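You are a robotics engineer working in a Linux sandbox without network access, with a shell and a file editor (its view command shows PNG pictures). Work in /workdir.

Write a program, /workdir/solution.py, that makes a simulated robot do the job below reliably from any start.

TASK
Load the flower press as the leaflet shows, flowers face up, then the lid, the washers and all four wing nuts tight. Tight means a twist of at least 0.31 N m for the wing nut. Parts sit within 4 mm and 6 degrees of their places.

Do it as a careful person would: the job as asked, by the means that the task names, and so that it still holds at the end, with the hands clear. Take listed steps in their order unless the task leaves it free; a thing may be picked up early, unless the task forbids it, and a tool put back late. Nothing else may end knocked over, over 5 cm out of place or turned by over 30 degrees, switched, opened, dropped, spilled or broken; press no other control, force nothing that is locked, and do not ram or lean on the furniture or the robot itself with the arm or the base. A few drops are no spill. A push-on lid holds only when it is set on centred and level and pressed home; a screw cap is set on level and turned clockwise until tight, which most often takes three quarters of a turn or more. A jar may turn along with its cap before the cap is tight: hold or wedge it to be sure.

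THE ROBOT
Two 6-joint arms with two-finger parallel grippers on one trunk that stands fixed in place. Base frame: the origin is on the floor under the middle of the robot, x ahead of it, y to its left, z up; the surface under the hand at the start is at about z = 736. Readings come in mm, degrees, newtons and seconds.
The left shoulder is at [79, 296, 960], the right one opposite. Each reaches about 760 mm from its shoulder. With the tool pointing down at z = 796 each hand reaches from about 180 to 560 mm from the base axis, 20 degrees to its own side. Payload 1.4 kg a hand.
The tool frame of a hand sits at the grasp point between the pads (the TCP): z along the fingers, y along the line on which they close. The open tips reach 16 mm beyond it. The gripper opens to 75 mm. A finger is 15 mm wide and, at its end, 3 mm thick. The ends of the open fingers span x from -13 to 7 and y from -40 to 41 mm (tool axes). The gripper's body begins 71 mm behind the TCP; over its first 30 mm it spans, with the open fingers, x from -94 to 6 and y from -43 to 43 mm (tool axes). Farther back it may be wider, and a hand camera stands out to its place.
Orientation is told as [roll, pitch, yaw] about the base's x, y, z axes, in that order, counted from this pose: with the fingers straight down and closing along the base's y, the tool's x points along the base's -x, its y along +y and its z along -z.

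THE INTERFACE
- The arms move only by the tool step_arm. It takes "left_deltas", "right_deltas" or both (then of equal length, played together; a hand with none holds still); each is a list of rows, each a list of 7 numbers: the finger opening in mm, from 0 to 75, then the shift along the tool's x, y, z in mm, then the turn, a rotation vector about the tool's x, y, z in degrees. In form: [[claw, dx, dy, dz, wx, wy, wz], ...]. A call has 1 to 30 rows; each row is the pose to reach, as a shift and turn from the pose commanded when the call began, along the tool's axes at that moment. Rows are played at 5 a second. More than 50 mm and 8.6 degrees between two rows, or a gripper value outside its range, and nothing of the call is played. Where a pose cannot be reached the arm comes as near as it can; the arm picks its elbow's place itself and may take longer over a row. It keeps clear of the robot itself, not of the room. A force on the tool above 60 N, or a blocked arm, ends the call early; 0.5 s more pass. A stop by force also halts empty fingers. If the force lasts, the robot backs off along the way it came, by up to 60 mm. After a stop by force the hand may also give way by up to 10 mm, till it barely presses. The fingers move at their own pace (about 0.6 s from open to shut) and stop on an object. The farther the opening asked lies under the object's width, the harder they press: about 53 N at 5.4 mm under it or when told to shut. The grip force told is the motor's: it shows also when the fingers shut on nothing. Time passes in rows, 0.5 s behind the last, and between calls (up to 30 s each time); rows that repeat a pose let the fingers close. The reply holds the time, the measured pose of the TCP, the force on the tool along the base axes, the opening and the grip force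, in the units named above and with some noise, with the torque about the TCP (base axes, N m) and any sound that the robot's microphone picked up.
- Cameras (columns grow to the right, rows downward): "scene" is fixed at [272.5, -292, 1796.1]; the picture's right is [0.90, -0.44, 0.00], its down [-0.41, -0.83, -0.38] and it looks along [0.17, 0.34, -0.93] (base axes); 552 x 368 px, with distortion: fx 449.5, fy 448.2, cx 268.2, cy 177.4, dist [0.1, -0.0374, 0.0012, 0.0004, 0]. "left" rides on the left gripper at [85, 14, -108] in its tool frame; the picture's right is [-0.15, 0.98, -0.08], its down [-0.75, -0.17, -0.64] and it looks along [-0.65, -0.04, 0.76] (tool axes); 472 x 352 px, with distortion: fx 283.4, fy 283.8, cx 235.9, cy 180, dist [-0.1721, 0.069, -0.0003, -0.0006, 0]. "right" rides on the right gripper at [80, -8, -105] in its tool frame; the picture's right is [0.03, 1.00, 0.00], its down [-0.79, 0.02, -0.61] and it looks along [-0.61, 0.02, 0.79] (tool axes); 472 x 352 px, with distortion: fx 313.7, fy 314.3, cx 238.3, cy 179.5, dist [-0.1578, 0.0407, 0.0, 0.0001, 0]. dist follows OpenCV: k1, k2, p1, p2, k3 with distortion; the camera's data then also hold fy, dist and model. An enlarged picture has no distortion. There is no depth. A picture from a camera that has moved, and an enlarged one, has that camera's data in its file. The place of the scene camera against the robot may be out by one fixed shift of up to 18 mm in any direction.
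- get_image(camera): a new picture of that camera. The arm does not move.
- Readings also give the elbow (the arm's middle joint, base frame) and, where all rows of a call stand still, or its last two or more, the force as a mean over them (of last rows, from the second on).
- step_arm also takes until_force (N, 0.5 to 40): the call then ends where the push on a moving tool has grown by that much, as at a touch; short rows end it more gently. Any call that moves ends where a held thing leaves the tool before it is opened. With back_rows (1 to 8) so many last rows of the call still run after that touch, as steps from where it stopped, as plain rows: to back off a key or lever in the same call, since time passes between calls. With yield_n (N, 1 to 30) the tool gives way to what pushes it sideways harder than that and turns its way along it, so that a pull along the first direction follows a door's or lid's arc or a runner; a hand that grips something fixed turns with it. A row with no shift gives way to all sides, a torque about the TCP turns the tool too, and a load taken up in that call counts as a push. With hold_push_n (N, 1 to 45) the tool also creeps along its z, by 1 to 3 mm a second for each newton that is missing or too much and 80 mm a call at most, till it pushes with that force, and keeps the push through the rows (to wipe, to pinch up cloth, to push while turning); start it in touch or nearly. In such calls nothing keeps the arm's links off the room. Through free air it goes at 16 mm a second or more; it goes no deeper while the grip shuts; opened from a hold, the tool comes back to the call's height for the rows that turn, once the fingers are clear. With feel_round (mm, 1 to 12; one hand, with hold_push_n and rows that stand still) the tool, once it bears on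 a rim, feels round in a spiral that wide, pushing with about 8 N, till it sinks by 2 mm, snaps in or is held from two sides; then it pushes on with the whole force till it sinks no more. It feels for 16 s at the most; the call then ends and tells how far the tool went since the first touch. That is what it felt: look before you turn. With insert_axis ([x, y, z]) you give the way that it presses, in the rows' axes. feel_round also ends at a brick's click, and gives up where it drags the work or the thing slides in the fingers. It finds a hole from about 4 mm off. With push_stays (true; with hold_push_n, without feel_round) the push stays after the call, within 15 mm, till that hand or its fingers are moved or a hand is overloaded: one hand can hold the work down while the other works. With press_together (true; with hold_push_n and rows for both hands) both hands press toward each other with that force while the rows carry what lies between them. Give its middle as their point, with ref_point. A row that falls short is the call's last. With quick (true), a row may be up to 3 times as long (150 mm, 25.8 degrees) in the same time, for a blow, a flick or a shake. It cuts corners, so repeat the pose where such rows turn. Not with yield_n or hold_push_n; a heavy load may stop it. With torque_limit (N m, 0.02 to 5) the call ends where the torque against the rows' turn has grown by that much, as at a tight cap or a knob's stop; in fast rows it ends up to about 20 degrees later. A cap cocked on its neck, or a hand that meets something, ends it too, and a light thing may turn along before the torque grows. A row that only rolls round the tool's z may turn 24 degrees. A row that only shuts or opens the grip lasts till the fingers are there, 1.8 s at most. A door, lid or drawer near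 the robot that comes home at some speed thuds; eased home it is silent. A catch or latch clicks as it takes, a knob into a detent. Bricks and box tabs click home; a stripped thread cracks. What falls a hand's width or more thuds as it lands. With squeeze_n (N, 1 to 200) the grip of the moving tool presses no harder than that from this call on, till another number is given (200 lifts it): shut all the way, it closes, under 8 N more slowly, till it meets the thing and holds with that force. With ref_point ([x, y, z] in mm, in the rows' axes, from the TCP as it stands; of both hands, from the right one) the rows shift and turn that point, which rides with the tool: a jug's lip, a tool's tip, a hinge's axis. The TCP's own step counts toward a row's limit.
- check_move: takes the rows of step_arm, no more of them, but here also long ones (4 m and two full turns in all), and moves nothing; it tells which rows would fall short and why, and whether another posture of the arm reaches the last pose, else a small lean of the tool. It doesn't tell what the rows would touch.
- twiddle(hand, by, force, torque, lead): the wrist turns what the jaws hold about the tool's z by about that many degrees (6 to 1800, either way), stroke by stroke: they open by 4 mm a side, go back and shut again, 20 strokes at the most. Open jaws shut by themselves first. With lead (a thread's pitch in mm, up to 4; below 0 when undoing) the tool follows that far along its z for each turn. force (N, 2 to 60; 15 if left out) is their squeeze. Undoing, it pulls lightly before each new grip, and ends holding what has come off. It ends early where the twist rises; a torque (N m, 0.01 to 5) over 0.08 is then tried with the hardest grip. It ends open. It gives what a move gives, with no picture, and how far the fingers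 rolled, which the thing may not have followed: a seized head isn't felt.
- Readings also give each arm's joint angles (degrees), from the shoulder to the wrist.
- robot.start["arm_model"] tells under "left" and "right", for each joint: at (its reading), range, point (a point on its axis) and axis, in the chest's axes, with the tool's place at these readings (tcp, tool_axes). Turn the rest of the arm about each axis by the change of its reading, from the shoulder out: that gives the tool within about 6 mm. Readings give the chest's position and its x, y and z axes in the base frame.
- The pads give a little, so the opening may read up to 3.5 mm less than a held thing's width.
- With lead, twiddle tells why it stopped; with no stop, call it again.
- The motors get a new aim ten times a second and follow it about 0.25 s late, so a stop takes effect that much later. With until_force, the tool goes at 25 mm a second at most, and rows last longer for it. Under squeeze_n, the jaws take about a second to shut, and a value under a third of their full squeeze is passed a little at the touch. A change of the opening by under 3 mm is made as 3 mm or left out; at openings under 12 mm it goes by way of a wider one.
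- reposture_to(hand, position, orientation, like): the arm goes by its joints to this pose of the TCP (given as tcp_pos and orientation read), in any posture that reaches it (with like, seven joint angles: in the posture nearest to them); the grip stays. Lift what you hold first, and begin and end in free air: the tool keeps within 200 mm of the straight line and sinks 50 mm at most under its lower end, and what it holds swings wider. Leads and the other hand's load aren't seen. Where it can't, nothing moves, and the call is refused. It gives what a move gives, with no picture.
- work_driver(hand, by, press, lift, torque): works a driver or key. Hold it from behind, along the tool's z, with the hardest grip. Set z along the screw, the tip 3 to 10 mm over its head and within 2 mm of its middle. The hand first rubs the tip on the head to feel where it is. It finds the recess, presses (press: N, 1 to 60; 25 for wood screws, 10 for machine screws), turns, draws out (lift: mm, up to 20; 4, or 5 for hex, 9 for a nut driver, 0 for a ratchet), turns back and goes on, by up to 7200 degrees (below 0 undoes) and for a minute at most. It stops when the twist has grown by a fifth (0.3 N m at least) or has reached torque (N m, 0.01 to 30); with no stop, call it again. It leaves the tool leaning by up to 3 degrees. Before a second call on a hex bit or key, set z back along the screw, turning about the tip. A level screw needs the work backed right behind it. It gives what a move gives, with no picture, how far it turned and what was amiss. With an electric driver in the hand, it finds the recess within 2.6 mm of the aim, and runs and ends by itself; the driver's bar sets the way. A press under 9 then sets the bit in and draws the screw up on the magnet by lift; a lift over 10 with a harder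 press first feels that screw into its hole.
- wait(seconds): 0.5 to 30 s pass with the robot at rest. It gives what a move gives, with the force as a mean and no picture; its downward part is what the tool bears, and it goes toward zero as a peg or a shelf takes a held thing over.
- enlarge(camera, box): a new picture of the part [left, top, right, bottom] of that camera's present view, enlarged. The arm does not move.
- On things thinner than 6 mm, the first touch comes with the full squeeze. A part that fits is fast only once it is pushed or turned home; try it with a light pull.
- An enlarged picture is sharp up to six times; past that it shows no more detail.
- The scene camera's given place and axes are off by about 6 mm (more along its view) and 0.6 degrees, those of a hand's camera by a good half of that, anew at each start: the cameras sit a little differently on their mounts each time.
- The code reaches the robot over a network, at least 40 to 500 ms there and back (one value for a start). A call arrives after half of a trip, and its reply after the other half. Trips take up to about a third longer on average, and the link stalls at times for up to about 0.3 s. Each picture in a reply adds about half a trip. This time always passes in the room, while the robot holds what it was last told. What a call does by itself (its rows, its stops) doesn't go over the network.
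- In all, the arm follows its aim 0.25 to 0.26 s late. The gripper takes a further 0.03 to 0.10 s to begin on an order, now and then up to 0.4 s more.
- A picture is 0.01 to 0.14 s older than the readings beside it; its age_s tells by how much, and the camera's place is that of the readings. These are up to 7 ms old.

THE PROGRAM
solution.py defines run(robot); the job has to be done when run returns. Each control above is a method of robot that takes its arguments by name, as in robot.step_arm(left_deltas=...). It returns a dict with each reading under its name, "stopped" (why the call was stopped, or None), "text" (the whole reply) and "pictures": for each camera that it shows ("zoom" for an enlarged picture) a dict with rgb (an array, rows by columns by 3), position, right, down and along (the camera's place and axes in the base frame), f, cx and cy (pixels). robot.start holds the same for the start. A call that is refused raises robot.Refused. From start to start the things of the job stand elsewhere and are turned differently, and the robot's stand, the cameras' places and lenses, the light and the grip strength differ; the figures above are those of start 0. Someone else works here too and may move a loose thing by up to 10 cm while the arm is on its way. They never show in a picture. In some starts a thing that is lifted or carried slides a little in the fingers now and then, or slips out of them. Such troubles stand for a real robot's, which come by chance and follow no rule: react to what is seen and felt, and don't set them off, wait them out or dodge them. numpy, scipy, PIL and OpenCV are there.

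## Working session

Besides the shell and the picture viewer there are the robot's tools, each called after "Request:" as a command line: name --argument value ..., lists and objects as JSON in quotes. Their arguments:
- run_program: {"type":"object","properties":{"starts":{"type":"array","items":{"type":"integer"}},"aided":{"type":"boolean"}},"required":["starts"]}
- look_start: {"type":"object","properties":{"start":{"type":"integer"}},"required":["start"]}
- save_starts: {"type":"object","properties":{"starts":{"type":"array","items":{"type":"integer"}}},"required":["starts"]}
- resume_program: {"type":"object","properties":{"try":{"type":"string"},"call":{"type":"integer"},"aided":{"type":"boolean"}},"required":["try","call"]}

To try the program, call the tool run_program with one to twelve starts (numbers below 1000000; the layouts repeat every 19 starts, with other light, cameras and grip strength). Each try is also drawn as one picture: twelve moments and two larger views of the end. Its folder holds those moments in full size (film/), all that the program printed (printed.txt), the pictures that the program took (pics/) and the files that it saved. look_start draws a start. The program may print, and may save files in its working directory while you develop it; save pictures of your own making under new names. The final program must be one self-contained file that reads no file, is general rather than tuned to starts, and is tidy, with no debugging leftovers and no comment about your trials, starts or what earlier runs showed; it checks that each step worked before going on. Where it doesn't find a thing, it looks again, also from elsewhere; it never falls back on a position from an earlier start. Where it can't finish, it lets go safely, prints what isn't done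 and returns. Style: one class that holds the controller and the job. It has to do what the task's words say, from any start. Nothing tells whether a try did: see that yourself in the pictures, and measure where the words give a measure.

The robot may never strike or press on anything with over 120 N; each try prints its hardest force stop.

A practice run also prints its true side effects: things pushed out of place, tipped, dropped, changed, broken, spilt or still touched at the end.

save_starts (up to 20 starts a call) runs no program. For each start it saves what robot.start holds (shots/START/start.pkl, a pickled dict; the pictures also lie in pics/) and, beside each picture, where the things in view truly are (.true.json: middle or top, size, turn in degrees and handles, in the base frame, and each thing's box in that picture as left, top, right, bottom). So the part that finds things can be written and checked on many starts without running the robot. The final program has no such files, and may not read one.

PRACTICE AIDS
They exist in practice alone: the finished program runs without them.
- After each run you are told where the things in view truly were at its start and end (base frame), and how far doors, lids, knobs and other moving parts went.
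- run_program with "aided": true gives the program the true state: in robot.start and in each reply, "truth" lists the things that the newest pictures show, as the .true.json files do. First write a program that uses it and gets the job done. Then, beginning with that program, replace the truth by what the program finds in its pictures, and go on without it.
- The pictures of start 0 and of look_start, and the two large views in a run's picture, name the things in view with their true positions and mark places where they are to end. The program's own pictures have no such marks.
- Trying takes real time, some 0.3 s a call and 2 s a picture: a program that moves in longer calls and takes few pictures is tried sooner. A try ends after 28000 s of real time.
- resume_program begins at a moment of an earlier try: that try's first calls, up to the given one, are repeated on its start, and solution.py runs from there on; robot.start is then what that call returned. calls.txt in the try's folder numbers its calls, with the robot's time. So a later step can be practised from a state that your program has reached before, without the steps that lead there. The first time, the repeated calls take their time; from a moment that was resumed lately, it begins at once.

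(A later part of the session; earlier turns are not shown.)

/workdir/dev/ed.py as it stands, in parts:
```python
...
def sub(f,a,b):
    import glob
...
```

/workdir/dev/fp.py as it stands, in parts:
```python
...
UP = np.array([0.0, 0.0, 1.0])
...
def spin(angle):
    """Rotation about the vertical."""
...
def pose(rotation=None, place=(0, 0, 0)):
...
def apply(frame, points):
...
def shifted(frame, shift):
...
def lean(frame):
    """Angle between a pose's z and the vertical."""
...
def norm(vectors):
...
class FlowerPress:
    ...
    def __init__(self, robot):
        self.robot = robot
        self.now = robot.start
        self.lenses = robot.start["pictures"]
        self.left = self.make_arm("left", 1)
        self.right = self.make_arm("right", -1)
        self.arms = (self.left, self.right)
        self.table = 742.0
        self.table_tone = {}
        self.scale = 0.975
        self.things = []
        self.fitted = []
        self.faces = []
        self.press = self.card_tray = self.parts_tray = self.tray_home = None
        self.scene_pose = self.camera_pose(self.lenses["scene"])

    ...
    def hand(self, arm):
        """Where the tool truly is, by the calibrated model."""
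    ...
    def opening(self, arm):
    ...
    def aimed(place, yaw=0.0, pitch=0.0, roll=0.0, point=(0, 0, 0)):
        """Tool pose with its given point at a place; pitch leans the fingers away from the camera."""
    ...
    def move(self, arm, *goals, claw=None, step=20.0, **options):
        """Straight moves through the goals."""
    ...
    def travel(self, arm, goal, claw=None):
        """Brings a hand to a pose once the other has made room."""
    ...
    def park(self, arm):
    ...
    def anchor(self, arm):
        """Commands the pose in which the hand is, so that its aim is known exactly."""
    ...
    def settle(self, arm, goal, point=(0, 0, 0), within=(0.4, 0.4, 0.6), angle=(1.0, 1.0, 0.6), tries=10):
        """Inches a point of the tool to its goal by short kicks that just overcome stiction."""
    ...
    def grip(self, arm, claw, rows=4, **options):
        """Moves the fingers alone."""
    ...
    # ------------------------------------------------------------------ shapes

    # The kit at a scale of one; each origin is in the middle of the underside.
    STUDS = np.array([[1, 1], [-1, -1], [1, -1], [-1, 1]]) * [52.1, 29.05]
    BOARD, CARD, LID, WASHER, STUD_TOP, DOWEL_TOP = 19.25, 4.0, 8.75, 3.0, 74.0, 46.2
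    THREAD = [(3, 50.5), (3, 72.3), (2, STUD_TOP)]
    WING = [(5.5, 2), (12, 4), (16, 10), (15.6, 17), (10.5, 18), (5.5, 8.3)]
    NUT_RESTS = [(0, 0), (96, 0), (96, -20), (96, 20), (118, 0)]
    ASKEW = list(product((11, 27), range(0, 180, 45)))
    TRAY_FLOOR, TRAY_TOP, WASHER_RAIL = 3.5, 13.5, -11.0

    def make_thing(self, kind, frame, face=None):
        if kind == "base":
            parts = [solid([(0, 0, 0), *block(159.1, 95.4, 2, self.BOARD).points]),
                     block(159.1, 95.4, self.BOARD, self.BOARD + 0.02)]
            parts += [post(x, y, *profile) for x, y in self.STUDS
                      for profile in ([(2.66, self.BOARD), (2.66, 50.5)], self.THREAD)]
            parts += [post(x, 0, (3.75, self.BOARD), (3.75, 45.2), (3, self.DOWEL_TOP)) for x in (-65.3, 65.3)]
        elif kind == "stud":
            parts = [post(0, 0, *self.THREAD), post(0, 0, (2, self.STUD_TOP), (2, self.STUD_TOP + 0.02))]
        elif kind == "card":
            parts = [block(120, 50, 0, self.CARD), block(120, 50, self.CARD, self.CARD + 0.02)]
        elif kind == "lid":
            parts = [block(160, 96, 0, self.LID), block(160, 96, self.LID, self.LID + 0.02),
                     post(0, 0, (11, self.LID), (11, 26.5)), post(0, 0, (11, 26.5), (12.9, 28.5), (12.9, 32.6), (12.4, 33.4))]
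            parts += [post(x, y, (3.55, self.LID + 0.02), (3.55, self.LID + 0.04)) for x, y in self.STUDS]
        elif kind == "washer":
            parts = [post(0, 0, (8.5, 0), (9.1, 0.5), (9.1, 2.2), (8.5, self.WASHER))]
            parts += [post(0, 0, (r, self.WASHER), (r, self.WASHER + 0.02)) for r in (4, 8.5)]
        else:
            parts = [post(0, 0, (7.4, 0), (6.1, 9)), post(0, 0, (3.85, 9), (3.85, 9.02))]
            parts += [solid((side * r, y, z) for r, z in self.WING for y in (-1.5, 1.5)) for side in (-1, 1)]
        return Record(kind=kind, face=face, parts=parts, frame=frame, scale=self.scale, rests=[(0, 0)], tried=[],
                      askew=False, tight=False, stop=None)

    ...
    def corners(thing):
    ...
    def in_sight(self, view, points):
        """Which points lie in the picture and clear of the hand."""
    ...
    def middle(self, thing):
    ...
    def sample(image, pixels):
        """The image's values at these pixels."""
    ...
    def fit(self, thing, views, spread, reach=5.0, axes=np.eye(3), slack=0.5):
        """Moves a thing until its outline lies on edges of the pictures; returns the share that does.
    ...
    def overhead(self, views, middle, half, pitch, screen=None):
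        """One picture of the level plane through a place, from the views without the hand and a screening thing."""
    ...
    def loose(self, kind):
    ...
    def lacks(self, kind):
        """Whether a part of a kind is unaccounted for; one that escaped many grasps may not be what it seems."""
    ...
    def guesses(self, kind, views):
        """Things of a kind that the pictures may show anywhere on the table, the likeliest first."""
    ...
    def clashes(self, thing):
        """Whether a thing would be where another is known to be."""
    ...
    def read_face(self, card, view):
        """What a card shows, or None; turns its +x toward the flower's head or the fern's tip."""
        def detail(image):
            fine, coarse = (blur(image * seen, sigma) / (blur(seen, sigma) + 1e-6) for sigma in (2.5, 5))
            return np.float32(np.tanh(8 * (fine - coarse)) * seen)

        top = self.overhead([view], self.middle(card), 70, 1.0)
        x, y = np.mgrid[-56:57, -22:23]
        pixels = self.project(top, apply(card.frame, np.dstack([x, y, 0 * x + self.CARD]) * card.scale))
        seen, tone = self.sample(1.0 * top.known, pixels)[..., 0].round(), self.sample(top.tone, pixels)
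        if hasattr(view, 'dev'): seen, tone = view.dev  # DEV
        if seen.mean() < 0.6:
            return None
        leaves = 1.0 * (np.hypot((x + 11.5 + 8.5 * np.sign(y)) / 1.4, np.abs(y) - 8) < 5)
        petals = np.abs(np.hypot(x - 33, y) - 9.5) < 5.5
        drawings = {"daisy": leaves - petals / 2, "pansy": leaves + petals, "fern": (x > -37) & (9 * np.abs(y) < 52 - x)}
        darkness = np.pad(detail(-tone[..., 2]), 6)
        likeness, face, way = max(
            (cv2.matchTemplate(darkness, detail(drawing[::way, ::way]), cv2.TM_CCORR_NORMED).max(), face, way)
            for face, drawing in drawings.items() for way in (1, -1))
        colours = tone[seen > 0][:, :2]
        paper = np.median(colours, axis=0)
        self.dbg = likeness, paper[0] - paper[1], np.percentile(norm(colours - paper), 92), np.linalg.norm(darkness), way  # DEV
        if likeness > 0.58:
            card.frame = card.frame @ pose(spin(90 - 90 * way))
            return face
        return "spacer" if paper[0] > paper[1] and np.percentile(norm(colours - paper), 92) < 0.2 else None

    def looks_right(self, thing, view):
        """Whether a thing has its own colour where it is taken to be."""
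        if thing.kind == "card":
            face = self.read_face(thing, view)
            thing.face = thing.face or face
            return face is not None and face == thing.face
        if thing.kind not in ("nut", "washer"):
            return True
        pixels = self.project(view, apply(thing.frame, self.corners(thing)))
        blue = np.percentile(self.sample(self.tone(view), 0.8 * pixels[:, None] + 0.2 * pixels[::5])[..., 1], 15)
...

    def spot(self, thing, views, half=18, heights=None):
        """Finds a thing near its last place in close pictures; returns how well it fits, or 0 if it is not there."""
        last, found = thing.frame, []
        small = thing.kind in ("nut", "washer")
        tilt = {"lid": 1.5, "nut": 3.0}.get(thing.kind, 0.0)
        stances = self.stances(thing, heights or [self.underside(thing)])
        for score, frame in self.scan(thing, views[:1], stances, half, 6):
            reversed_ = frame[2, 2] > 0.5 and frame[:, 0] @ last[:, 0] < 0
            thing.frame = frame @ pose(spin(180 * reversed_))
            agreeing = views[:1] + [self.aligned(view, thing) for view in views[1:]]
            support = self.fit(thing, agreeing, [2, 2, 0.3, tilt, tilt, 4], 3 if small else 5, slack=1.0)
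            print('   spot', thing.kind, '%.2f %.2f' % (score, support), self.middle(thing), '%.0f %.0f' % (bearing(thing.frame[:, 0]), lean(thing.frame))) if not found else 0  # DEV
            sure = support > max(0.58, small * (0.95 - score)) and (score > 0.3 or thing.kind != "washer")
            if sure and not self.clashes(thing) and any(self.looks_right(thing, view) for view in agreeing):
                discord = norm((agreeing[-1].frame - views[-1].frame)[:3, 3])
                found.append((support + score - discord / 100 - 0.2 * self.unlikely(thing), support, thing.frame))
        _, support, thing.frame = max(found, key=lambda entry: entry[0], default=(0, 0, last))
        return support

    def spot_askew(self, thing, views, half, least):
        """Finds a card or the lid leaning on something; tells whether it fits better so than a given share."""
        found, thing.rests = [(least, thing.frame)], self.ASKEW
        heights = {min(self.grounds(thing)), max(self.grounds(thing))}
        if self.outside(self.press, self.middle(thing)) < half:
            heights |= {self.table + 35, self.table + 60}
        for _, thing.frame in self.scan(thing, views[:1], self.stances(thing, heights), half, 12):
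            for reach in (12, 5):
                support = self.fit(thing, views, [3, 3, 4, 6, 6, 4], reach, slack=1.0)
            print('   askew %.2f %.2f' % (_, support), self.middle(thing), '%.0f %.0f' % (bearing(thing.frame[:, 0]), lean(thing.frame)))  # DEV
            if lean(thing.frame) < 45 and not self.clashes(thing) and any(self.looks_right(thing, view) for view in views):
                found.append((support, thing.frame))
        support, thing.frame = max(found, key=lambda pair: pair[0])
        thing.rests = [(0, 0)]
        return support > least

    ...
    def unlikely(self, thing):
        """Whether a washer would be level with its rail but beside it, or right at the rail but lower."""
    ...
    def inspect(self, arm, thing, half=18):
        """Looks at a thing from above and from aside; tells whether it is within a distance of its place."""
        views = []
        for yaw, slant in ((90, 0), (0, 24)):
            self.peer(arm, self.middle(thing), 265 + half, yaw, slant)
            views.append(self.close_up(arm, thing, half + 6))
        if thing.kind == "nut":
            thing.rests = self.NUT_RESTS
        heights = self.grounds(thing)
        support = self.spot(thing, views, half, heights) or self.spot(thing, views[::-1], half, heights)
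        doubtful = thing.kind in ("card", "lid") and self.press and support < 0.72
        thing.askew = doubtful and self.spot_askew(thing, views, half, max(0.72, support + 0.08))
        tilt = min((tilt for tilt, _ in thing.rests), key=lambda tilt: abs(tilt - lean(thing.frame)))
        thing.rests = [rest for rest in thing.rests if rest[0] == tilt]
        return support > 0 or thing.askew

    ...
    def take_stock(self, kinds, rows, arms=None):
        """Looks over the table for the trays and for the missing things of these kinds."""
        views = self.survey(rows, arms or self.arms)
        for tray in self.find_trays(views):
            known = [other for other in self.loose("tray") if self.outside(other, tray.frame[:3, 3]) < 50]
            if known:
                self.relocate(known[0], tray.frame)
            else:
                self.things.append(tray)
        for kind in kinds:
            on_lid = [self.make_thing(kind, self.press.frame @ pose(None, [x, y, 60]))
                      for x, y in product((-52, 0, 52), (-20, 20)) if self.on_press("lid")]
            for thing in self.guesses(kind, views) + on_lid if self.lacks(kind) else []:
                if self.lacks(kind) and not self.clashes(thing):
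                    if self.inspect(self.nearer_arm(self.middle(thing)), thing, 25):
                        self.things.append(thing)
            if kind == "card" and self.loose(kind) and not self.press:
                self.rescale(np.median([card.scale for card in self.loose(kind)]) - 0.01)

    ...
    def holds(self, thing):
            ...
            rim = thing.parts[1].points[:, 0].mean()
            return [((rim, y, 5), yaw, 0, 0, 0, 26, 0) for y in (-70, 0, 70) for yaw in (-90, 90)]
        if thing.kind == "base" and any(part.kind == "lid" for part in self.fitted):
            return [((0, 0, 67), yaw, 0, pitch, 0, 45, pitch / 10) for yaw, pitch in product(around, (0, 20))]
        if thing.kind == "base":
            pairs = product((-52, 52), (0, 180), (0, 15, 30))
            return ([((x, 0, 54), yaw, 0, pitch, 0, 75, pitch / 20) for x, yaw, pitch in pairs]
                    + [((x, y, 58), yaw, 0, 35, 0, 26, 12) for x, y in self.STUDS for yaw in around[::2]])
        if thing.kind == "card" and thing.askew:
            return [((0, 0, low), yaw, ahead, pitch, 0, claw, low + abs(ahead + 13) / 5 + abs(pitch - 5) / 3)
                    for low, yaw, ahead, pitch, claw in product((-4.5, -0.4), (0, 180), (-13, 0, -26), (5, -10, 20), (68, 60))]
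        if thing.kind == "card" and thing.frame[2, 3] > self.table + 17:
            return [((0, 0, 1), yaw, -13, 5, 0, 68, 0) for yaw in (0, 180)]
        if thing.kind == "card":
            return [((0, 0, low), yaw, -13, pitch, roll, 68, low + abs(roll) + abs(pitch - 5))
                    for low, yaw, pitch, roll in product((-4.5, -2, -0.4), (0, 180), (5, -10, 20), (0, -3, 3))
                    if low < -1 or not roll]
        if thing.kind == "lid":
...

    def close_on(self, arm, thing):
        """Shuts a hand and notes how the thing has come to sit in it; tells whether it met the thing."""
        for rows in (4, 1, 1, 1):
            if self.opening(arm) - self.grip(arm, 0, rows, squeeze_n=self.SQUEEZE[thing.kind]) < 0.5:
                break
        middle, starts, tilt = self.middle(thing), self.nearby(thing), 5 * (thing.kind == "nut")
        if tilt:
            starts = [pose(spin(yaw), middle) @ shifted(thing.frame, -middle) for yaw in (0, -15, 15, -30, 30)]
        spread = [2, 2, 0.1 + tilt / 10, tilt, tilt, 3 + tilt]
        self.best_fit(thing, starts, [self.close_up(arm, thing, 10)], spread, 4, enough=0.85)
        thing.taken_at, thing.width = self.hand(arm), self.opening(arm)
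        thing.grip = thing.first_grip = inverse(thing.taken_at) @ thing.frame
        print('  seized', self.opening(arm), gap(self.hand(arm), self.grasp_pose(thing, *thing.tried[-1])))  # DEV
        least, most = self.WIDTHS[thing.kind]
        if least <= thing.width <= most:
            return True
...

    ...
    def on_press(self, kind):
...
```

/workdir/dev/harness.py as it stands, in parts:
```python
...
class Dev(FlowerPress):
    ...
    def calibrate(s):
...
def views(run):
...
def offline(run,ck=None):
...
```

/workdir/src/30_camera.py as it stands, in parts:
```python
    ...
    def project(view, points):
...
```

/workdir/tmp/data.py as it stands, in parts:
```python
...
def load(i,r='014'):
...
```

```bash
cd /workdir; for s in 51 55; do echo == $s; awk '/^FAULT/{p=1} p' runs/034_start$s/log.txt | grep -v "askew 0... 0.[0-7]\|spot card 0.[0-3]\|spot card 0... 0.[0-6]" | cut -c1-150 | uniq -w 22 | head -40; done
```

```text
== 51
FAULT ('card', 5, 1, 0, 25, 5)
  [549 step_arm] ['stopped in row 20 (left hand): the held thing left the tool; the commanded pose is now the measured one']
   spot base 0.40 0.88 [328.51  27.08 773.97] 59 0
   spot card 0.64 0.79 [339.97 202.66 754.67] 32 0
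   spot card 0.55 0.70 [341.47 200.86 741.65] 32 0
   spot card 0.63 0.79 [339.18 201.12 754.69] 32 0
   askew 0.69 0.96 [339.58 200.39 752.65] 34 6
   askew 0.67 0.96 [339.59 200.39 752.65] -146 6
   askew 0.66 0.96 [339.58 200.39 752.65] -146 6
   askew 0.56 0.96 [339.59 200.4  752.66] -146 6
   askew 0.54 0.96 [339.58 200.39 752.66] 34 6
   askew 0.45 0.96 [339.65 200.6  752.83] -146 6
   askew 0.44 0.96 [339.54 200.37 752.71] 34 7
   askew 0.42 0.96 [339.59 200.39 752.64] -146 6
   spot card 0.40 0.72 [ 605.06 -139.17  755.  ] 87 0
   spot card 0.40 0.71 [ 605.62 -139.21  754.98] 87 0
   spot card 0.66 0.80 [339.85 201.97 754.72] 32 0
   spot card 0.60 0.80 [339.04 201.11 754.72] 32 0
   askew 0.71 0.96 [339.52 200.41 752.7 ] 34 6
   askew 0.66 0.96 [339.52 200.41 752.71] 34 6
   askew 0.58 0.96 [339.52 200.42 752.71] -146 6
   askew 0.55 0.96 [339.51 200.41 752.69] 34 6
   askew 0.45 0.96 [339.51 200.4  752.7 ] 34 6
   spot card 0.41 0.73 [ 604.94 -139.24  754.99] 87 0
   spot card 0.40 0.71 [ 605.38 -139.31  754.96] 87 0
   spot card 0.40 0.74 [ 604.47 -138.27  754.9 ] 87 0
   spot card 0.66 0.80 [339.63 201.67 754.71] 32 0
   spot card 0.55 0.70 [339.   198.79 741.66] 32 0
   spot card 0.70 0.70 [345.69 198.81 741.65] 32 0
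   spot card 0.60 0.80 [338.86 200.8  754.69] 32 0
   askew 0.71 0.96 [339.38 200.09 752.71] 34 6
   askew 0.67 0.96 [339.39 200.1  752.72] 34 6
   askew 0.66 0.96 [339.39 200.09 752.71] -146 6
   askew 0.57 0.96 [339.39 200.1  752.72] -146 6
   askew 0.54 0.96 [339.37 200.1  752.7 ] 34 6
   askew 0.45 0.96 [339.44 200.31 752.9 ] -147 6
   askew 0.42 0.96 [339.42 200.09 752.68] -146 6
   spot card 0.65 0.78 [339.77 201.93 754.64] 32 0
   spot card 0.63 0.78 [340.63 201.25 754.63] 32 0
   askew 0.65 0.96 [340.2  200.5  752.66] 34 6
== 55
FAULT ('card', 5, 1, 0, 25, 5)
   spot base 0.27 0.66 [341.85  -7.18 784.63] 55 0
   spot card 0.55 0.73 [350.44 361.98 766.  ] 169 0
   spot card 0.47 0.73 [349.79 360.26 766.03] 169 0
   askew 0.42 0.82 [343.58 362.92 769.52] 169 2
   askew 0.42 0.80 [343.04 362.69 776.38] 170 6
   askew 0.40 0.82 [343.55 362.9  769.68] -11 3
Traceback (most recent call last):
  File "/workdir/dev/harness.py", line 44, in job
    for f in [s.calibrate,s.get_to_know,s.arrange,s.load_cards,s.close_press,s.fasten][first:last]: f(); s.mark('STEP '+f.__name__)
                                                                                                    ~^^
  File "/workdir/dev/fp.py", line 2206, in load_cards
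    self.install("card", (0, 0, self.BOARD + number * self.CARD), face)
    ~~~~~~~~~~~~^^^^^^^^^^^^^^^^^^^^^^^^^^^^^^^^^^^^^^^^^^^^^^^^^^^^^^^
  File "/workdir/dev/fp.py", line 1786, in install
    arm = self.fetch(kind, face, lambda *how: best_seat(*how)[0])
  File "/workdir/dev/fp.py", line 1562, in fetch
    self.take_stock([kind], [(500,), (250, 420, 590), (300, 470)][searches - 1])
    ~~~~~~~~~~~~~~~^^^^^^^^^^^^^^^^^^^^^^^^^^^^^^^^^^^^^^^^^^^^^^^^^^^^^^^^^^^^^
  File "/workdir/dev/fp.py", line 1338, in take_stock
    if self.inspect(self.nearer_arm(self.middle(thing)), thing, 25):
       ~~~~~~~~~~~~^^^^^^^^^^^^^^^^^^^^^^^^^^^^^^^^^^^^^^^^^^^^^^^^
  File "/workdir/dev/fp.py", line 1299, in inspect
    self.peer(arm, self.middle(thing), 265 + half, yaw, slant)
    ~~~~~~~~~^^^^^^^^^^^^^^^^^^^^^^^^^^^^^^^^^^^^^^^^^^^^^^^^^
  File "/workdir/dev/fp.py", line 531, in peer
    return bool(choices) and self.travel(arm, min(choices, key=lambda choice: choice[0])[1], claw=75)
                             ~~~~~~~~~~~^^^^^^^^^^^^^^^^^^^^^^^^^^^^^^^^^^^^^^^^^^^^^^^^^^^^^^^^^^^^^
  File "/workdir/dev/fp.py", line 374, in travel
    return self.cross(arm, goal, claw)
           ~~~~~~~~~~^^^^^^^^^^^^^^^^^
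  File "/workdir/dev/fp.py", line 385, in cross
    return self.drive(arm, path + self.line(arm, end, goal, 15), claws)
           ~~~~~~~~~~^^^^^^^^^^^^^^^^^^^^^^^^^^^^^^^^^^^^^^^^^^^^^^^^^^
  File "/workdir/dev/fp.py", line 348, in drive
    return self.track(arm, motors or [arm.q], claw, **options)
           ~~~~~~~~~~^^^^^^^^^^^^^^^^^^^^^^^^^^^^^^^^^^^^^^^^^
  File "/workdir/dev/fp.py", line 320, in track
    if not self.send(arm, aims, claw, **options):
           ~~~~~~~~~^^^^^^^^^^^^^^^^^^^^^^^^^^^^
```

```bash
cd /workdir && grep -n "left the tool" runs/0{24,25,26,27,28,29,33,34}_*/log.txt | cut -c1-140 | head -40
```

```text
runs/028_start0/log.txt:263:  [631 step_arm] ['stopped in row 7 (right hand): the held thing left the tool; the commanded pose is now the me
runs/028_start2/log.txt:410:  [983 step_arm] ['stopped in row 10 (right hand): the held thing left the tool; the commanded pose is now the m
runs/029_start14/log.txt:35:  [217 step_arm] ['stopped in row 26 (right hand): the held thing left the tool; the commanded pose is now the m
runs/029_start14/log.txt:42:  [237 step_arm] ['stopped in row 30 (right hand): the held thing left the tool; the commanded pose is now the m
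runs/029_start14/log.txt:49:  [259 step_arm] ['stopped in row 28 (right hand): the held thing left the tool; the commanded pose is now the m
runs/029_start7/log.txt:451:  [1168 step_arm] ['stopped in row 24 (right hand): the held thing left the tool; the commanded pose is now the 
runs/033_start32/log.txt:255:  [699 step_arm] ['stopped in row 26 (left hand): the held thing left the tool; the commanded pose is now the m
runs/034_start48/log.txt:39:  [218 step_arm] ['stopped in row 20 (left hand): the held thing left the tool; the commanded pose is now the me
runs/034_start48/log.txt:454:  [1133 step_arm] ['stopped in row 5 (right hand): the held thing left the tool; the commanded pose is now the 
runs/034_start51/log.txt:184:  [549 step_arm] ['stopped in row 20 (left hand): the held thing left the tool; the commanded pose is now the m
```

```bash
cd /workdir && grep -n "^CK\|FAULT" runs/034_start55/log.txt | tail -4; grep -n "^CK\|FAULT" runs/034_start51/log.txt | tail -4;  grep -n "^CK\|FAULT" runs/034_start44/log.txt | tail -4; cat tmp/g8.py; python3 - <<'E'
import sys; sys.path.insert(0,'/workdir/dev')
from harness import *
for r,lo in (('034_start55',540),('034_start51',530),('034_start44',330)):
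    V=views(r); print(r,[n for n in V if lo<n<lo+110])
E
```

```text
177:CK fern 536 t=760 real=1011
199:CK spacer 581 t=810 real=1082
206:FAULT ('card', 5, 1, 0, 25, 5)
2097:CK fail 1095 t=2076 real=2684
154:CK pansy 485 t=700 real=934
176:CK spacer 530 t=749 real=1003
183:FAULT ('card', 5, 1, 0, 25, 5)
2055:CK fail 1037 t=2027 real=2609
52:CK STEP arrange 268 t=441 real=578
75:CK spacer 321 t=504 real=662
82:FAULT ('card', 1, 1, 0, 65, 0)
1449:CK fail 802 t=1660 real=2085
import sys,re,time; sys.path.insert(0,'/workdir/dev'); sys.path.insert(0,'/workdir/tmp')
from harness import *
from sheet import sheet
run='033_start32'; V=views(run); s=offline(run,676)
card=[c for c in s.loose('card') if c.face=='fern'][0]
card.frame=s.press.frame@pose(None,[0,0,85]); vs=iter([V[715],V[717]])
s.peer=lambda *a:True; s.close_up=lambda *a:next(vs)
t=time.time(); print(s.inspect(s.left,card,50),s.middle(card),bearing(card.frame[:,0]),lean(card.frame),time.time()-t, s.grounds(card))
sheet([overlay(s,V[n],[card],1) for n in(715,717,707,710,713)],'/workdir/tmp/s.png',3)
pickle.dump(card.frame,open('tmp/askew.pkl','wb'))
seats=s.seats('card',(0,0,39.25),'fern')
def errand(arm,thing,grip): return min(s.strain(arm,shifted(s.press.frame@seat@inverse(grip),7*UP),60,thing) for seat in seats)
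g=s.choose_grasp(card,errand); t=s.grasp_pose(card,*g.hold); print(lean(t),s.solve(g.arm,t),s.clearance(t,g.claw))
034_start55 [541, 545, 548, 550, 553, 554, 555, 556, 560, 561, 562, 565, 566, 567, 573, 574, 575, 579, 580, 584, 586, 588, 591, 593, 603, 605, 608, 610, 613, 615, 617, 619, 621, 623, 626, 628, 630, 632, 634, 637, 639, 641, 643, 645, 647, 649]
034_start51 [533, 535, 540, 543, 545, 555, 557, 559, 561, 563, 565, 567, 569, 571, 573, 576, 578, 580, 582, 584, 587, 589, 592, 594, 597, 599, 601, 603, 605, 607, 610, 612, 615, 617, 619, 621, 624, 626, 628, 630, 633, 635, 637, 639]
034_start44 [331, 333, 340, 342, 344, 346, 348, 350, 352, 354, 356, 358, 360, 362, 364, 366, 369, 371, 373, 375, 377, 380, 382, 384, 386, 388, 390, 393, 395, 397, 399, 402, 404, 407, 409, 412, 414, 417, 419, 422, 424, 427, 429, 432, 434, 436, 438]
```

```bash
cd /workdir && python3 tmp/pv.py 034_start55 pansy 603,605,617,619,621 5 0.64 && cp tmp/s.png tmp/s1.png && python3 tmp/pv.py 034_start44 daisy 340,342,344,346,348 5 0.64 && cp tmp/s.png tmp/s2.png && python3 tmp/pv.py 034_start51 fern 555,557,565,587,589 5 0.64 && python3 -c "
import cv2,numpy as np
cv2.imwrite('tmp/s.png',np.vstack([cv2.imread(f'tmp/{n}.png') for n in ('s1','s2','s')]))"
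```

```text
5
5
5
```

View /workdir/tmp/s.png

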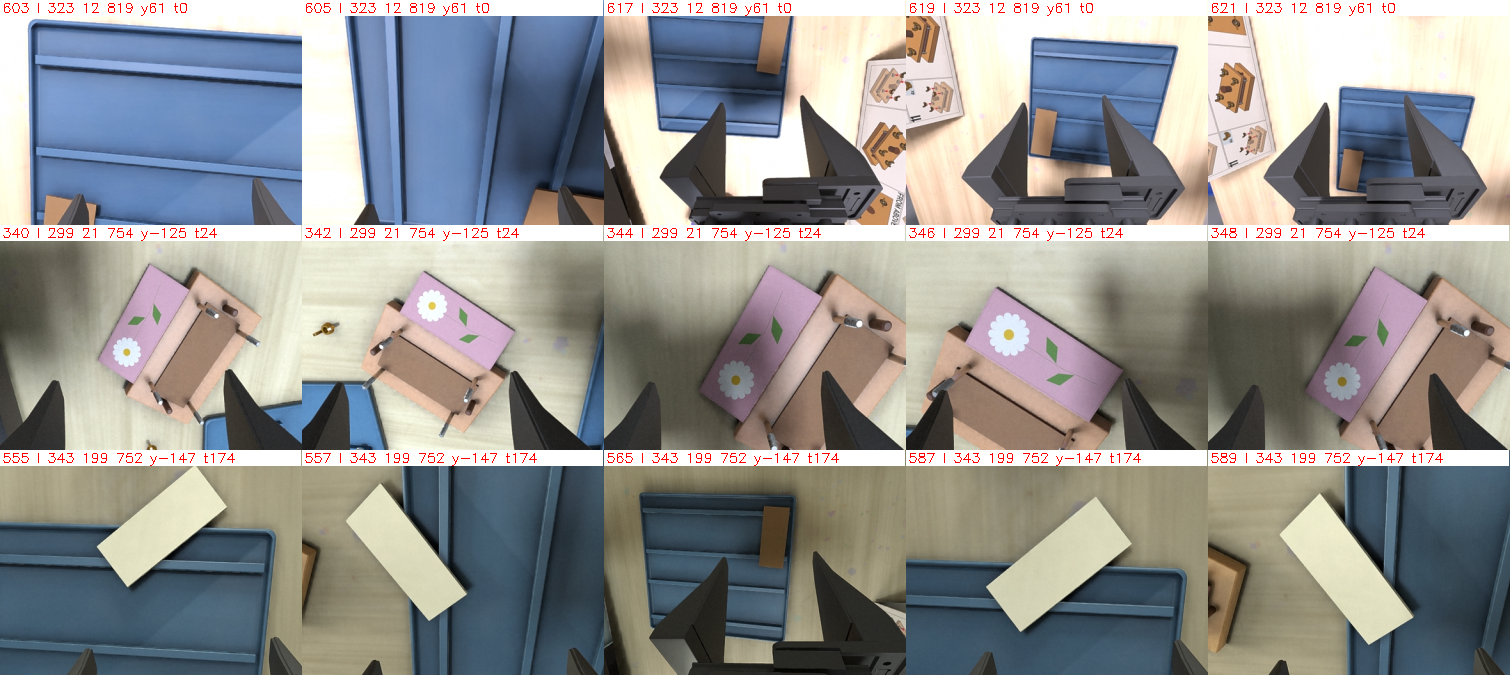

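```bash
cd /workdir
cat > tmp/h1.py <<'E'
import sys,re,time; sys.path.insert(0,'/workdir/dev'); sys.path.insert(0,'/workdir/tmp')
from harness import *
def paper(s,card,view):
    top = s.overhead([view], s.middle(card), 70, 1.0)
    x, y = np.mgrid[-56:57, -22:23]
    pixels = s.project(top, apply(card.frame, np.dstack([x, y, 0 * x + s.CARD]) * card.scale))
    seen, tone = s.sample(1.0 * top.known, pixels)[..., 0].round(), s.sample(top.tone, pixels)
    if seen.mean()<0.9: return None
    return np.median(tone[seen>0],axis=0)
for run in sorted(glob.glob('runs/034_*')):
    run=run[5:]; V=views(run)
    cks=sorted(int(f.split('_')[-1][:-4]) for f in glob.glob(f'runs/{run}/ck_*')); s=offline(run,cks[1])
    out={}
    for n in [n for n in V if cks[0]<n<cks[1] and V[n].name=='left'][::2]:
        for c in s.loose('card'):
            if s.in_sight(V[n],apply(c.frame,s.corners(c))).all():
                p=paper(s,c,V[n])
                if p is not None: out.setdefault(c.face,[]).append(p)
    print(run,*['%s %s+-%.2f'%(f[:2],np.mean(out[f],0),norm(np.array(out[f])[:,:2]-np.mean(out[f],0)[:2]).max()) for f in sorted(out)])
E
python3 tmp/h1.py; python3 -c "
import pickle
d=pickle.load(open('/workdir/shots/0/start.pkl','rb')); print(d['arm_model']['left']['range'], d['arm_model']['left']['at'])"
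```

```text
034_start38 da [0.21 0.28 0.04]+-0.00 fe [-0.01  0.08  0.02]+-0.00 pa [ 0.05 -0.33 -0.54]+-0.00 sp [ 0.2  -0.21 -0.7 ]+-0.03
034_start39 da [0.12 0.31 0.26]+-0.01 fe [-0.04  0.14  0.28]+-0.02 pa [-0.   -0.21 -0.42]+-0.00 sp [ 0.16  0.04 -0.22]+-0.01
034_start40 da [0.08 0.22 0.1 ]+-0.04 fe [-0.11  0.1   0.23]+-0.01 pa [-0.11 -0.22  0.07]+-0.09 sp [ 0.09 -0.09 -0.34]+-0.02
034_start41 da [0.13 0.16 0.24]+-0.00 fe [-0.08  0.02  0.06]+-0.01 pa [-0.06 -0.26  0.14]+-0.01 sp [ 0.11 -0.08 -0.5 ]+-0.02
034_start43 da [0.14 0.2  0.25]+-0.00 fe [-0.02  0.11  0.34]+-0.02 pa [-0.02 -0.27 -0.47]+-0.01 sp [ 0.12 -0.12 -0.32]+-0.02
034_start44 da [0.15 0.24 0.07]+-0.01 fe [-0.03  0.06 -0.11]+-0.03 pa [-0.01 -0.18  0.18]+-0.00 sp [ 0.21 -0.05 -0.95]+-0.03
034_start46 da [0.18 0.34 0.2 ]+-0.01 fe [-0.05  0.11 -0.18]+-0.04 pa [-0.03 -0.2   0.18]+-0.00 sp [ 0.13 -0.06 -0.74]+-0.01
034_start47 da [0.15 0.37 0.16]+-0.00 fe [-0.05  0.17  0.29]+-0.00 pa [ 0.01 -0.08 -0.  ]+-0.01 sp [ 0.13  0.04 -0.42]+-0.02
034_start48 da [0.1  0.26 0.13]+-0.00 fe [-0.07  0.14  0.16]+-0.01 pa [-0.06 -0.07  0.16]+-0.00 sp [ 0.16  0.05 -0.61]+-0.02
034_start50 da [ 0.23  0.18 -0.47]+-0.00 fe [-0.03  0.05 -0.22]+-0.02 pa [-0.02 -0.37 -0.71]+-0.00 sp [ 0.15 -0.16 -0.82]+-0.01
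034_start51 da [0.21 0.23 0.01]+-0.04 fe [-0.04  0.04  0.24]+-0.05 pa [ 0.02 -0.32 -0.01]+-0.00 sp [ 0.18 -0.19 -0.5 ]+-0.02
034_start55 da [0.03 0.27 0.39]+-0.10 fe [-0.09  0.03 -0.05]+-0.00 pa [-0.14 -0.13  0.43]+-0.01 sp [ 0.11 -0.11 -0.23]+-0.02
[[-148.0, 173.0], [-88.0, 118.0], [0.0, 0.0], [2.0, 175.0], [-88.0, 88.0], [2.0, 178.0], [-118.0, 118.0]] [12.82, 8.81, 0.0, 100.05, 70.93, 90.66, 12.47]
```

```bash
cd /workdir && python3 tmp/ev.py "^FAULT" "^CK" 8 034_start39 034_start46 034_start47 034_start48; sed -n 30,50p runs/034_start48/log.txt | cut -c1-160
```

```text
== 034_start39 4
 s.37/.51 s.35/.63 s.35/.52 s.34/.54 s.32/.44 s.31/.52 s.43/.44 s.34/.39 s.33/.53 s.30/.34 s.30/.51 s.30/.52
 card 469,365,761 None s.67/.89
 card 532,221,760 None s.77/.90
 card 341,1,796 r(0,0,-4.5),0,-13,5,0 c1.1.. GRIP46.5 g-7.6 g-8.7 sup0.92 SITST CK spacer 435
== 034_start46 2
 s.63/.75
 card 462,380,761 l(0,0,-4.5),0,-13,5,0 c1.1 s.82/.95.. GRIP48.8 g-8.3 g-8.4 sup0.90 SITST CK spacer 317
== 034_start47 2
 s.68/.93
 card 360,138,747 l(0,0,-0.4),0,-13,5,0 c7.7 s.75/.96.. GRIP47.1 g-9.6 g-7.7 sup0.98 SITST CK fern 487
== 034_start48 3
 s.60/.69
 card 474,389,760 l(0,0,-2),0,-13,5,0 c6.2 s.71/.91 s.82/.96
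 card 359,18,787 l(0,0,-4.5),180,0,5,0 c3.9.. GRIP48.8 g-4.0 g-4.5 sup0.85 SITST CK spacer 571
  seized 3.6 [-1.39  0.35  0.39 -0.68  0.01 -0.16]
  dragged [-4.58 -0.53 -0.01 -0.06  0.66  0.16]
  dragged [-4.58 -0.53 -0.01 -0.06  0.66  0.16]
  dragged [-4.58 -0.53 -0.01 -0.06  0.66  0.16]
grasp base [532.06  26.98 781.7 ] ('left', [(52, 0, 54), 180, 0, 15, 0], 75, '4.0')
   spot base 0.43 0.86 [522.78  22.59 782.3 ] 105 0
   settled [-0.42 -0.68 -0.22 -0.03 -0.62 -0.2 ] [ 26.95  56.5   57.43  52.73  76.59 -45.2 ]
   settled [-0.45 -0.58  0.11 -0.03 -0.62 -0.17] [ 26.95  56.5   57.43  52.73  76.59 -45.2 ]
  seized 62.2 [-0.1   0.23 -0.21  0.06  0.67  0.39]
  [218 step_arm] ['stopped in row 20 (left hand): the held thing left the tool; the commanded pose is now the measured one']
  dragged [-32.33 -20.48   1.9   -0.75  -0.63 -18.59]
  dragged [-32.33 -20.48   1.9   -0.75  -0.63 -18.59]
  dragged [-32.33 -20.48   1.9   -0.75  -0.63 -18.59]
   spot base 0.14 0.28 [346.08  -2.51 781.16] 97 0
   spot base 0.13 0.30 [415.23  10.5  781.29] 98 0
   spot base 0.14 0.29 [381.2    6.   781.31] 97 0
   spot base 0.40 0.90 [439.23  13.5  781.24] 97 0
grasp base [439.23  13.5  781.24] ('left', [(52, 0, 54), 180, 0, 0, 0], 75, '2.9')
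   spot base 0.43 0.87 [438.75  11.45 781.89] 97 0
   settled [ 0.34 -0.43  0.11  0.55 -0.02 -0.4 ] [ 36.54  51.19  68.91  55.71  87.66 -43.8 ]
   settled [ 0.2  -0.41  0.38  0.55 -0.02 -0.36] [ 36.54  51.19  68.91  55.71  87.66 -43.8 ]
```

```bash
cd /workdir && ls runs/034_start55 | head -20; grep -E "^ *(59[3-9]|60[0-3])\b" runs/034_start55/calls.txt | cut -c1-260; grep -E "^ *(54[89]|55[0-5])\b" runs/034_start51/calls.txt | cut -c1-260; grep -E "^ *(699|70[0-6])\b" runs/033_start32/calls.txt | cut -c1-260
```

```text
359_742_1529.cal
calls.txt
ck_1095.pkl
ck_176.pkl
ck_322.pkl
ck_370.pkl
ck_440.pkl
ck_489.pkl
ck_536.pkl
ck_581.pkl
ck_92.pkl
film
film.png
log.txt
pics
printed.txt
solution.py
views.pkl
593 826.0 s enlarge
594 831.0 s step_arm
595 832.6 s step_arm
596 834.4 s step_arm
597 839.3 s step_arm
598 841.5 s step_arm
599 842.6 s step_arm
600 844.2 s step_arm
601 846.6 s step_arm
602 849.6 s step_arm
603 849.7 s enlarge
548 782.9 s step_arm
549 787.7 s step_arm
550 788.5 s reposture_to
551 789.2 s reposture_to
552 790.8 s step_arm
553 793.2 s step_arm
554 796.3 s step_arm
555 796.4 s enlarge
699 1062.0 s step_arm
700 1062.9 s reposture_to
701 1063.8 s reposture_to
702 1064.7 s reposture_to
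703 1066.4 s step_arm
704 1068.9 s step_arm
705 1070.6 s step_arm
706 1070.8 s enlarge
```

```bash
cd /workdir && cat > tmp/h2.py <<'E'
import sys,re,time; sys.path.insert(0,'/workdir/dev'); sys.path.insert(0,'/workdir/tmp')
from harness import *
out={}
for run in sorted(glob.glob('runs/034_*')):
    run=run[5:]; V=views(run)
    cks=sorted(int(f.split('_')[-1][:-4]) for f in glob.glob(f'runs/{run}/ck_*')); s=offline(run,cks[1])
    for c in s.loose('card'):
        ns=sorted([n for n in V if cks[0]<n<cks[1] and V[n].name=='left' and V[n].f>400],key=lambda n:norm(s.project(V[n],s.middle(c))-[236,176]))[:2]
        for n in ns:
            if s.fit(c,[V[n]],[3,3,0,0,0,3])>0.6:
                s.dbg=None; s.read_face(c,V[n])
                if s.dbg: out.setdefault(c.face,[]).append(s.dbg[:4])
for f in out: print(f,len(out[f])); print(np.percentile(out[f],[0,10,50,90,100],axis=0).T)
V=views('034_start51'); s=offline('034_start51',530); c=[c for c in s.loose('card') if c.face=='fern'][0]
for n in (555,557,587,589):
    c.frame=pose(spin(33),[339.6,200.4,750.6]); print(s.fit(c,[V[n]],[3,3,0,4,4,3])); print(s.read_face(c,V[n]),np.array(s.dbg))
E
python3 tmp/h2.py
```

```text
spacer 94
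[[0.13 0.16 0.23 0.37 0.48]
 [0.08 0.11 0.2  0.37 0.45]
 [0.01 0.02 0.02 0.04 0.06]
 [0.9  1.08 3.32 5.71 7.65]]
pansy 23
[[ 0.84  0.85  0.86  0.87  0.87]
 [-0.02  0.02  0.19  0.34  0.39]
 [ 0.91  0.99  1.08  1.35  1.38]
 [22.29 23.95 25.71 27.03 27.86]]
fern 24
[[ 0.82  0.83  0.84  0.86  0.87]
 [-0.23 -0.22 -0.14 -0.09 -0.06]
 [ 0.24  0.26  0.33  0.44  0.5 ]
 [20.13 22.14 23.6  25.3  25.93]]
daisy 24
[[ 0.68  0.77  0.82  0.85  0.86]
 [-0.28 -0.21 -0.12  0.    0.05]
 [ 0.11  0.17  0.25  0.3   0.31]
 [13.36 15.21 17.78 20.95 23.26]]
0.9410314479480915
None [ 0.33 -0.09  0.01  0.9   1.  ]
0.9526595169743182
None [ 0.29 -0.09  0.01  0.83  1.  ]
0.959735192748024
None [ 0.23 -0.09  0.01  0.87  1.  ]
0.9545590960883418
None [ 0.28 -0.09  0.01  0.94  1.  ]
```

```bash
cd /workdir && cat dev/ed.py && cat > tmp/e11.py <<'E'
import sys; sys.path.insert(0,'/workdir/dev')
from ed import *
sub('00','''        self.faces = []
''','''        self.faces = []
        self.papers = {}
''')
sub('35','''                      askew=False, tight=False, stop=None)''','''                      askew=False, face_down=False, tight=False, stop=None)''')
sub('35','''    ASKEW = list(product((11, 27), range(0, 180, 45)))''','''    ASKEW = [*product((11, 27), range(0, 180, 45)), (50, 0)]''')
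sub('55','''        """What a card shows, or None; turns its +x toward the flower's head or the fern's tip."""''',
'''        """Which card it is, or None; turns its +x toward the flower's head or the fern's tip.

        A blotter that lies face down is told from a spacer by the colour of its paper.
        """''')
sub('55','''        if likeness > 0.58:
            card.frame = card.frame @ pose(spin(90 - 90 * way))
            return face
        return "spacer" if paper[0] > paper[1] and np.percentile(norm(colours - paper), 92) < 0.2 else None
''','''        if likeness > 0.58:
            card.frame = card.frame @ pose(spin(90 - 90 * way))
        else:
            unlike, face = min([(0.2, "spacer")] + [(norm(known - paper), face) for face, known in self.papers.items()])
            if face == "spacer" or not self.press:
                face, plain = "spacer", paper[0] > paper[1]
            else:
                plain = np.linalg.norm(darkness) < 6
            if not plain or np.percentile(norm(colours - paper), 92) > 0.2:
                return None
        card.face_down = likeness <= 0.58 and face != "spacer"
        self.papers.setdefault(face, paper)
        return face
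''')
sub('55','unlike, face = min','_, face = min')
E
python3 tmp/e11.py
```

```text
import os; os.chdir('/workdir')
def sub(f,a,b):
    import glob
    f=glob.glob(f'src/{f}*.py')[0] if not f.endswith('.py') else f
    t=open(f).read(); assert a in t,(f,a); open(f,'w').write(t.replace(a,b))
def method(f,name,text):
    "replace method by text"
    import glob,re
    f=glob.glob(f'src/{f}*.py')[0]; t=open(f).read()
    m=re.search(r'(    @\w+\n)*    def %s\('%name,t); e=re.search(r'\n\n    (def|@|# --)',t[m.end():])
    open(f,'w').write(t[:m.start()]+(text.strip('\n')+'\n\n' if text else '')+(t[m.end()+e.start()+2:] if e else ''))
```

```bash
cd /workdir && cat > tmp/e12.py <<'E'
import sys; sys.path.insert(0,'/workdir/dev')
from ed import *
sub('55','''            if face == "spacer" or not self.press:''','''            if "spacer" in (face, card.face) or not self.press:''')
sub('55','''    def spot(self, thing, views, half=18''','''    def believable(self, thing, views, support):
        """Whether there is room for a thing where it was fitted and it looks right; a blank card must fit well."""
        return (not self.clashes(thing) and any(self.looks_right(thing, view) for view in views)
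                and support > 0.78 * thing.face_down)

    def spot(self, thing, views, half=18''')
sub('55','''            if sure and not self.clashes(thing) and any(self.looks_right(thing, view) for view in agreeing):
                discord = norm((agreeing[-1].frame - views[-1].frame)[:3, 3])
                found.append((support + score - discord / 100 - 0.2 * self.unlikely(thing), support, thing.frame))
        _, support, thing.frame = max(found, key=lambda entry: entry[0], default=(0, 0, last))
''','''            if sure and self.believable(thing, agreeing, support):
                doubt = norm((agreeing[-1].frame - views[-1].frame)[:3, 3]) / 100 + 0.2 * self.unlikely(thing)
                found.append((support + score - doubt, support, thing.frame, thing.face_down))
        _, support, thing.frame, thing.face_down = max(found, key=lambda entry: entry[0], default=(0, 0, last, False))
''')
sub('55','''        found, thing.rests = [(least, thing.frame)], self.ASKEW''','''        found, thing.rests = [(least, thing.frame, thing.face_down)], self.ASKEW''')
sub('55','''            if lean(thing.frame) < 45 and not self.clashes(thing) and any(self.looks_right(thing, view) for view in views):
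                found.append((support, thing.frame))
        support, thing.frame = max(found, key=lambda pair: pair[0])
''','''            if lean(thing.frame) < 65 and self.believable(thing, views, support):
                found.append((support, thing.frame, thing.face_down))
        support, thing.frame, thing.face_down = max(found, key=lambda entry: entry[0])
''')
sub('55','self.press and support < 0.72','self.press and support < 0.86')
sub('55','''            on_lid = [self.make_thing(kind, self.press.frame @ pose(None, [x, y, 60]))
                      for x, y in product((-52, 0, 52), (-20, 20)) if self.on_press("lid")]
            for thing in self.guesses(kind, views) + on_lid if self.lacks(kind) else []:
''','''            spots = product((-52, 0, 52) if self.on_press("lid") else (-22, 22), (-22, 22))
            on_top = [self.make_thing(kind, self.press.frame @ pose(None, [x, y, 60])) for x, y in spots if self.press]
            for thing in self.guesses(kind, views) + on_top if self.lacks(kind) else []:
''')
sub('60','''        if thing.kind == "card" and thing.askew:
''','''        if thing.kind == "card" and thing.face_down and thing.frame[2, 3] < self.table + 17:
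            return [((x, 0, low), yaw, 0, pitch, 0, 68, low + 4.5 + abs(pitch + 34) / 3)
                    for (x, yaw), low, pitch in product(((46, 0), (-46, 180)), (-4.5, -0.4), (-18, -26, -34, -42))]
        if thing.kind == "card" and thing.askew:
''')
sub('60','''        for rows in (4, 1, 1, 1):
            if self.opening(arm) - self.grip(arm, 0, rows, squeeze_n=self.SQUEEZE[thing.kind]) < 0.5:
                break
        middle''','''        self.shut(arm, thing)
        middle''')
sub('60','''    def close_on(self, arm, thing):''','''    def shut(self, arm, thing):
        """Closes the fingers until they stop, as hard as suits a thing; returns their opening."""
        for rows in (4, 1, 1, 1):
            if self.opening(arm) - self.grip(arm, 0, rows, squeeze_n=self.SQUEEZE[thing.kind]) < 0.5:
                break
        return self.opening(arm)

    def close_on(self, arm, thing):''')
E
python3 tmp/e12.py
```

```text
(no output)
```

```bash
cd /workdir && cat > solution.py <<'E'
import sys; sys.path.insert(0,'/workdir/dev')
from harness import *
def run(robot):
    Dev.budget=500; d=Dev(robot); d.calibrate(); a=d.left
    for pitch in (0,-17,-34,-42,20,0):
        g=d.aimed([290,230,d.table+14],0,pitch,point=(-5,0,16))
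        d.travel(a,g,50); d.anchor(a); d.settle(a,g)
        out=[]
        for z in (8,2,-4,-10):
            d.move(a,shifted(g,(z-14)*UP),step=1.5)
            out.append(apply(d.hand(a),[(-12,0,16),(-5,0,16),(6.5,0,16)])[:,2]-d.table)
        print(pitch,*out,'lean %.1f'%(180-lean(d.hand(a))),'roll %.1f'%np.degrees(d.hand(a)[2,1]))
        d.move(a,shifted(g,20*UP))
    d.park(a)
E
```

```text
(no output)
```

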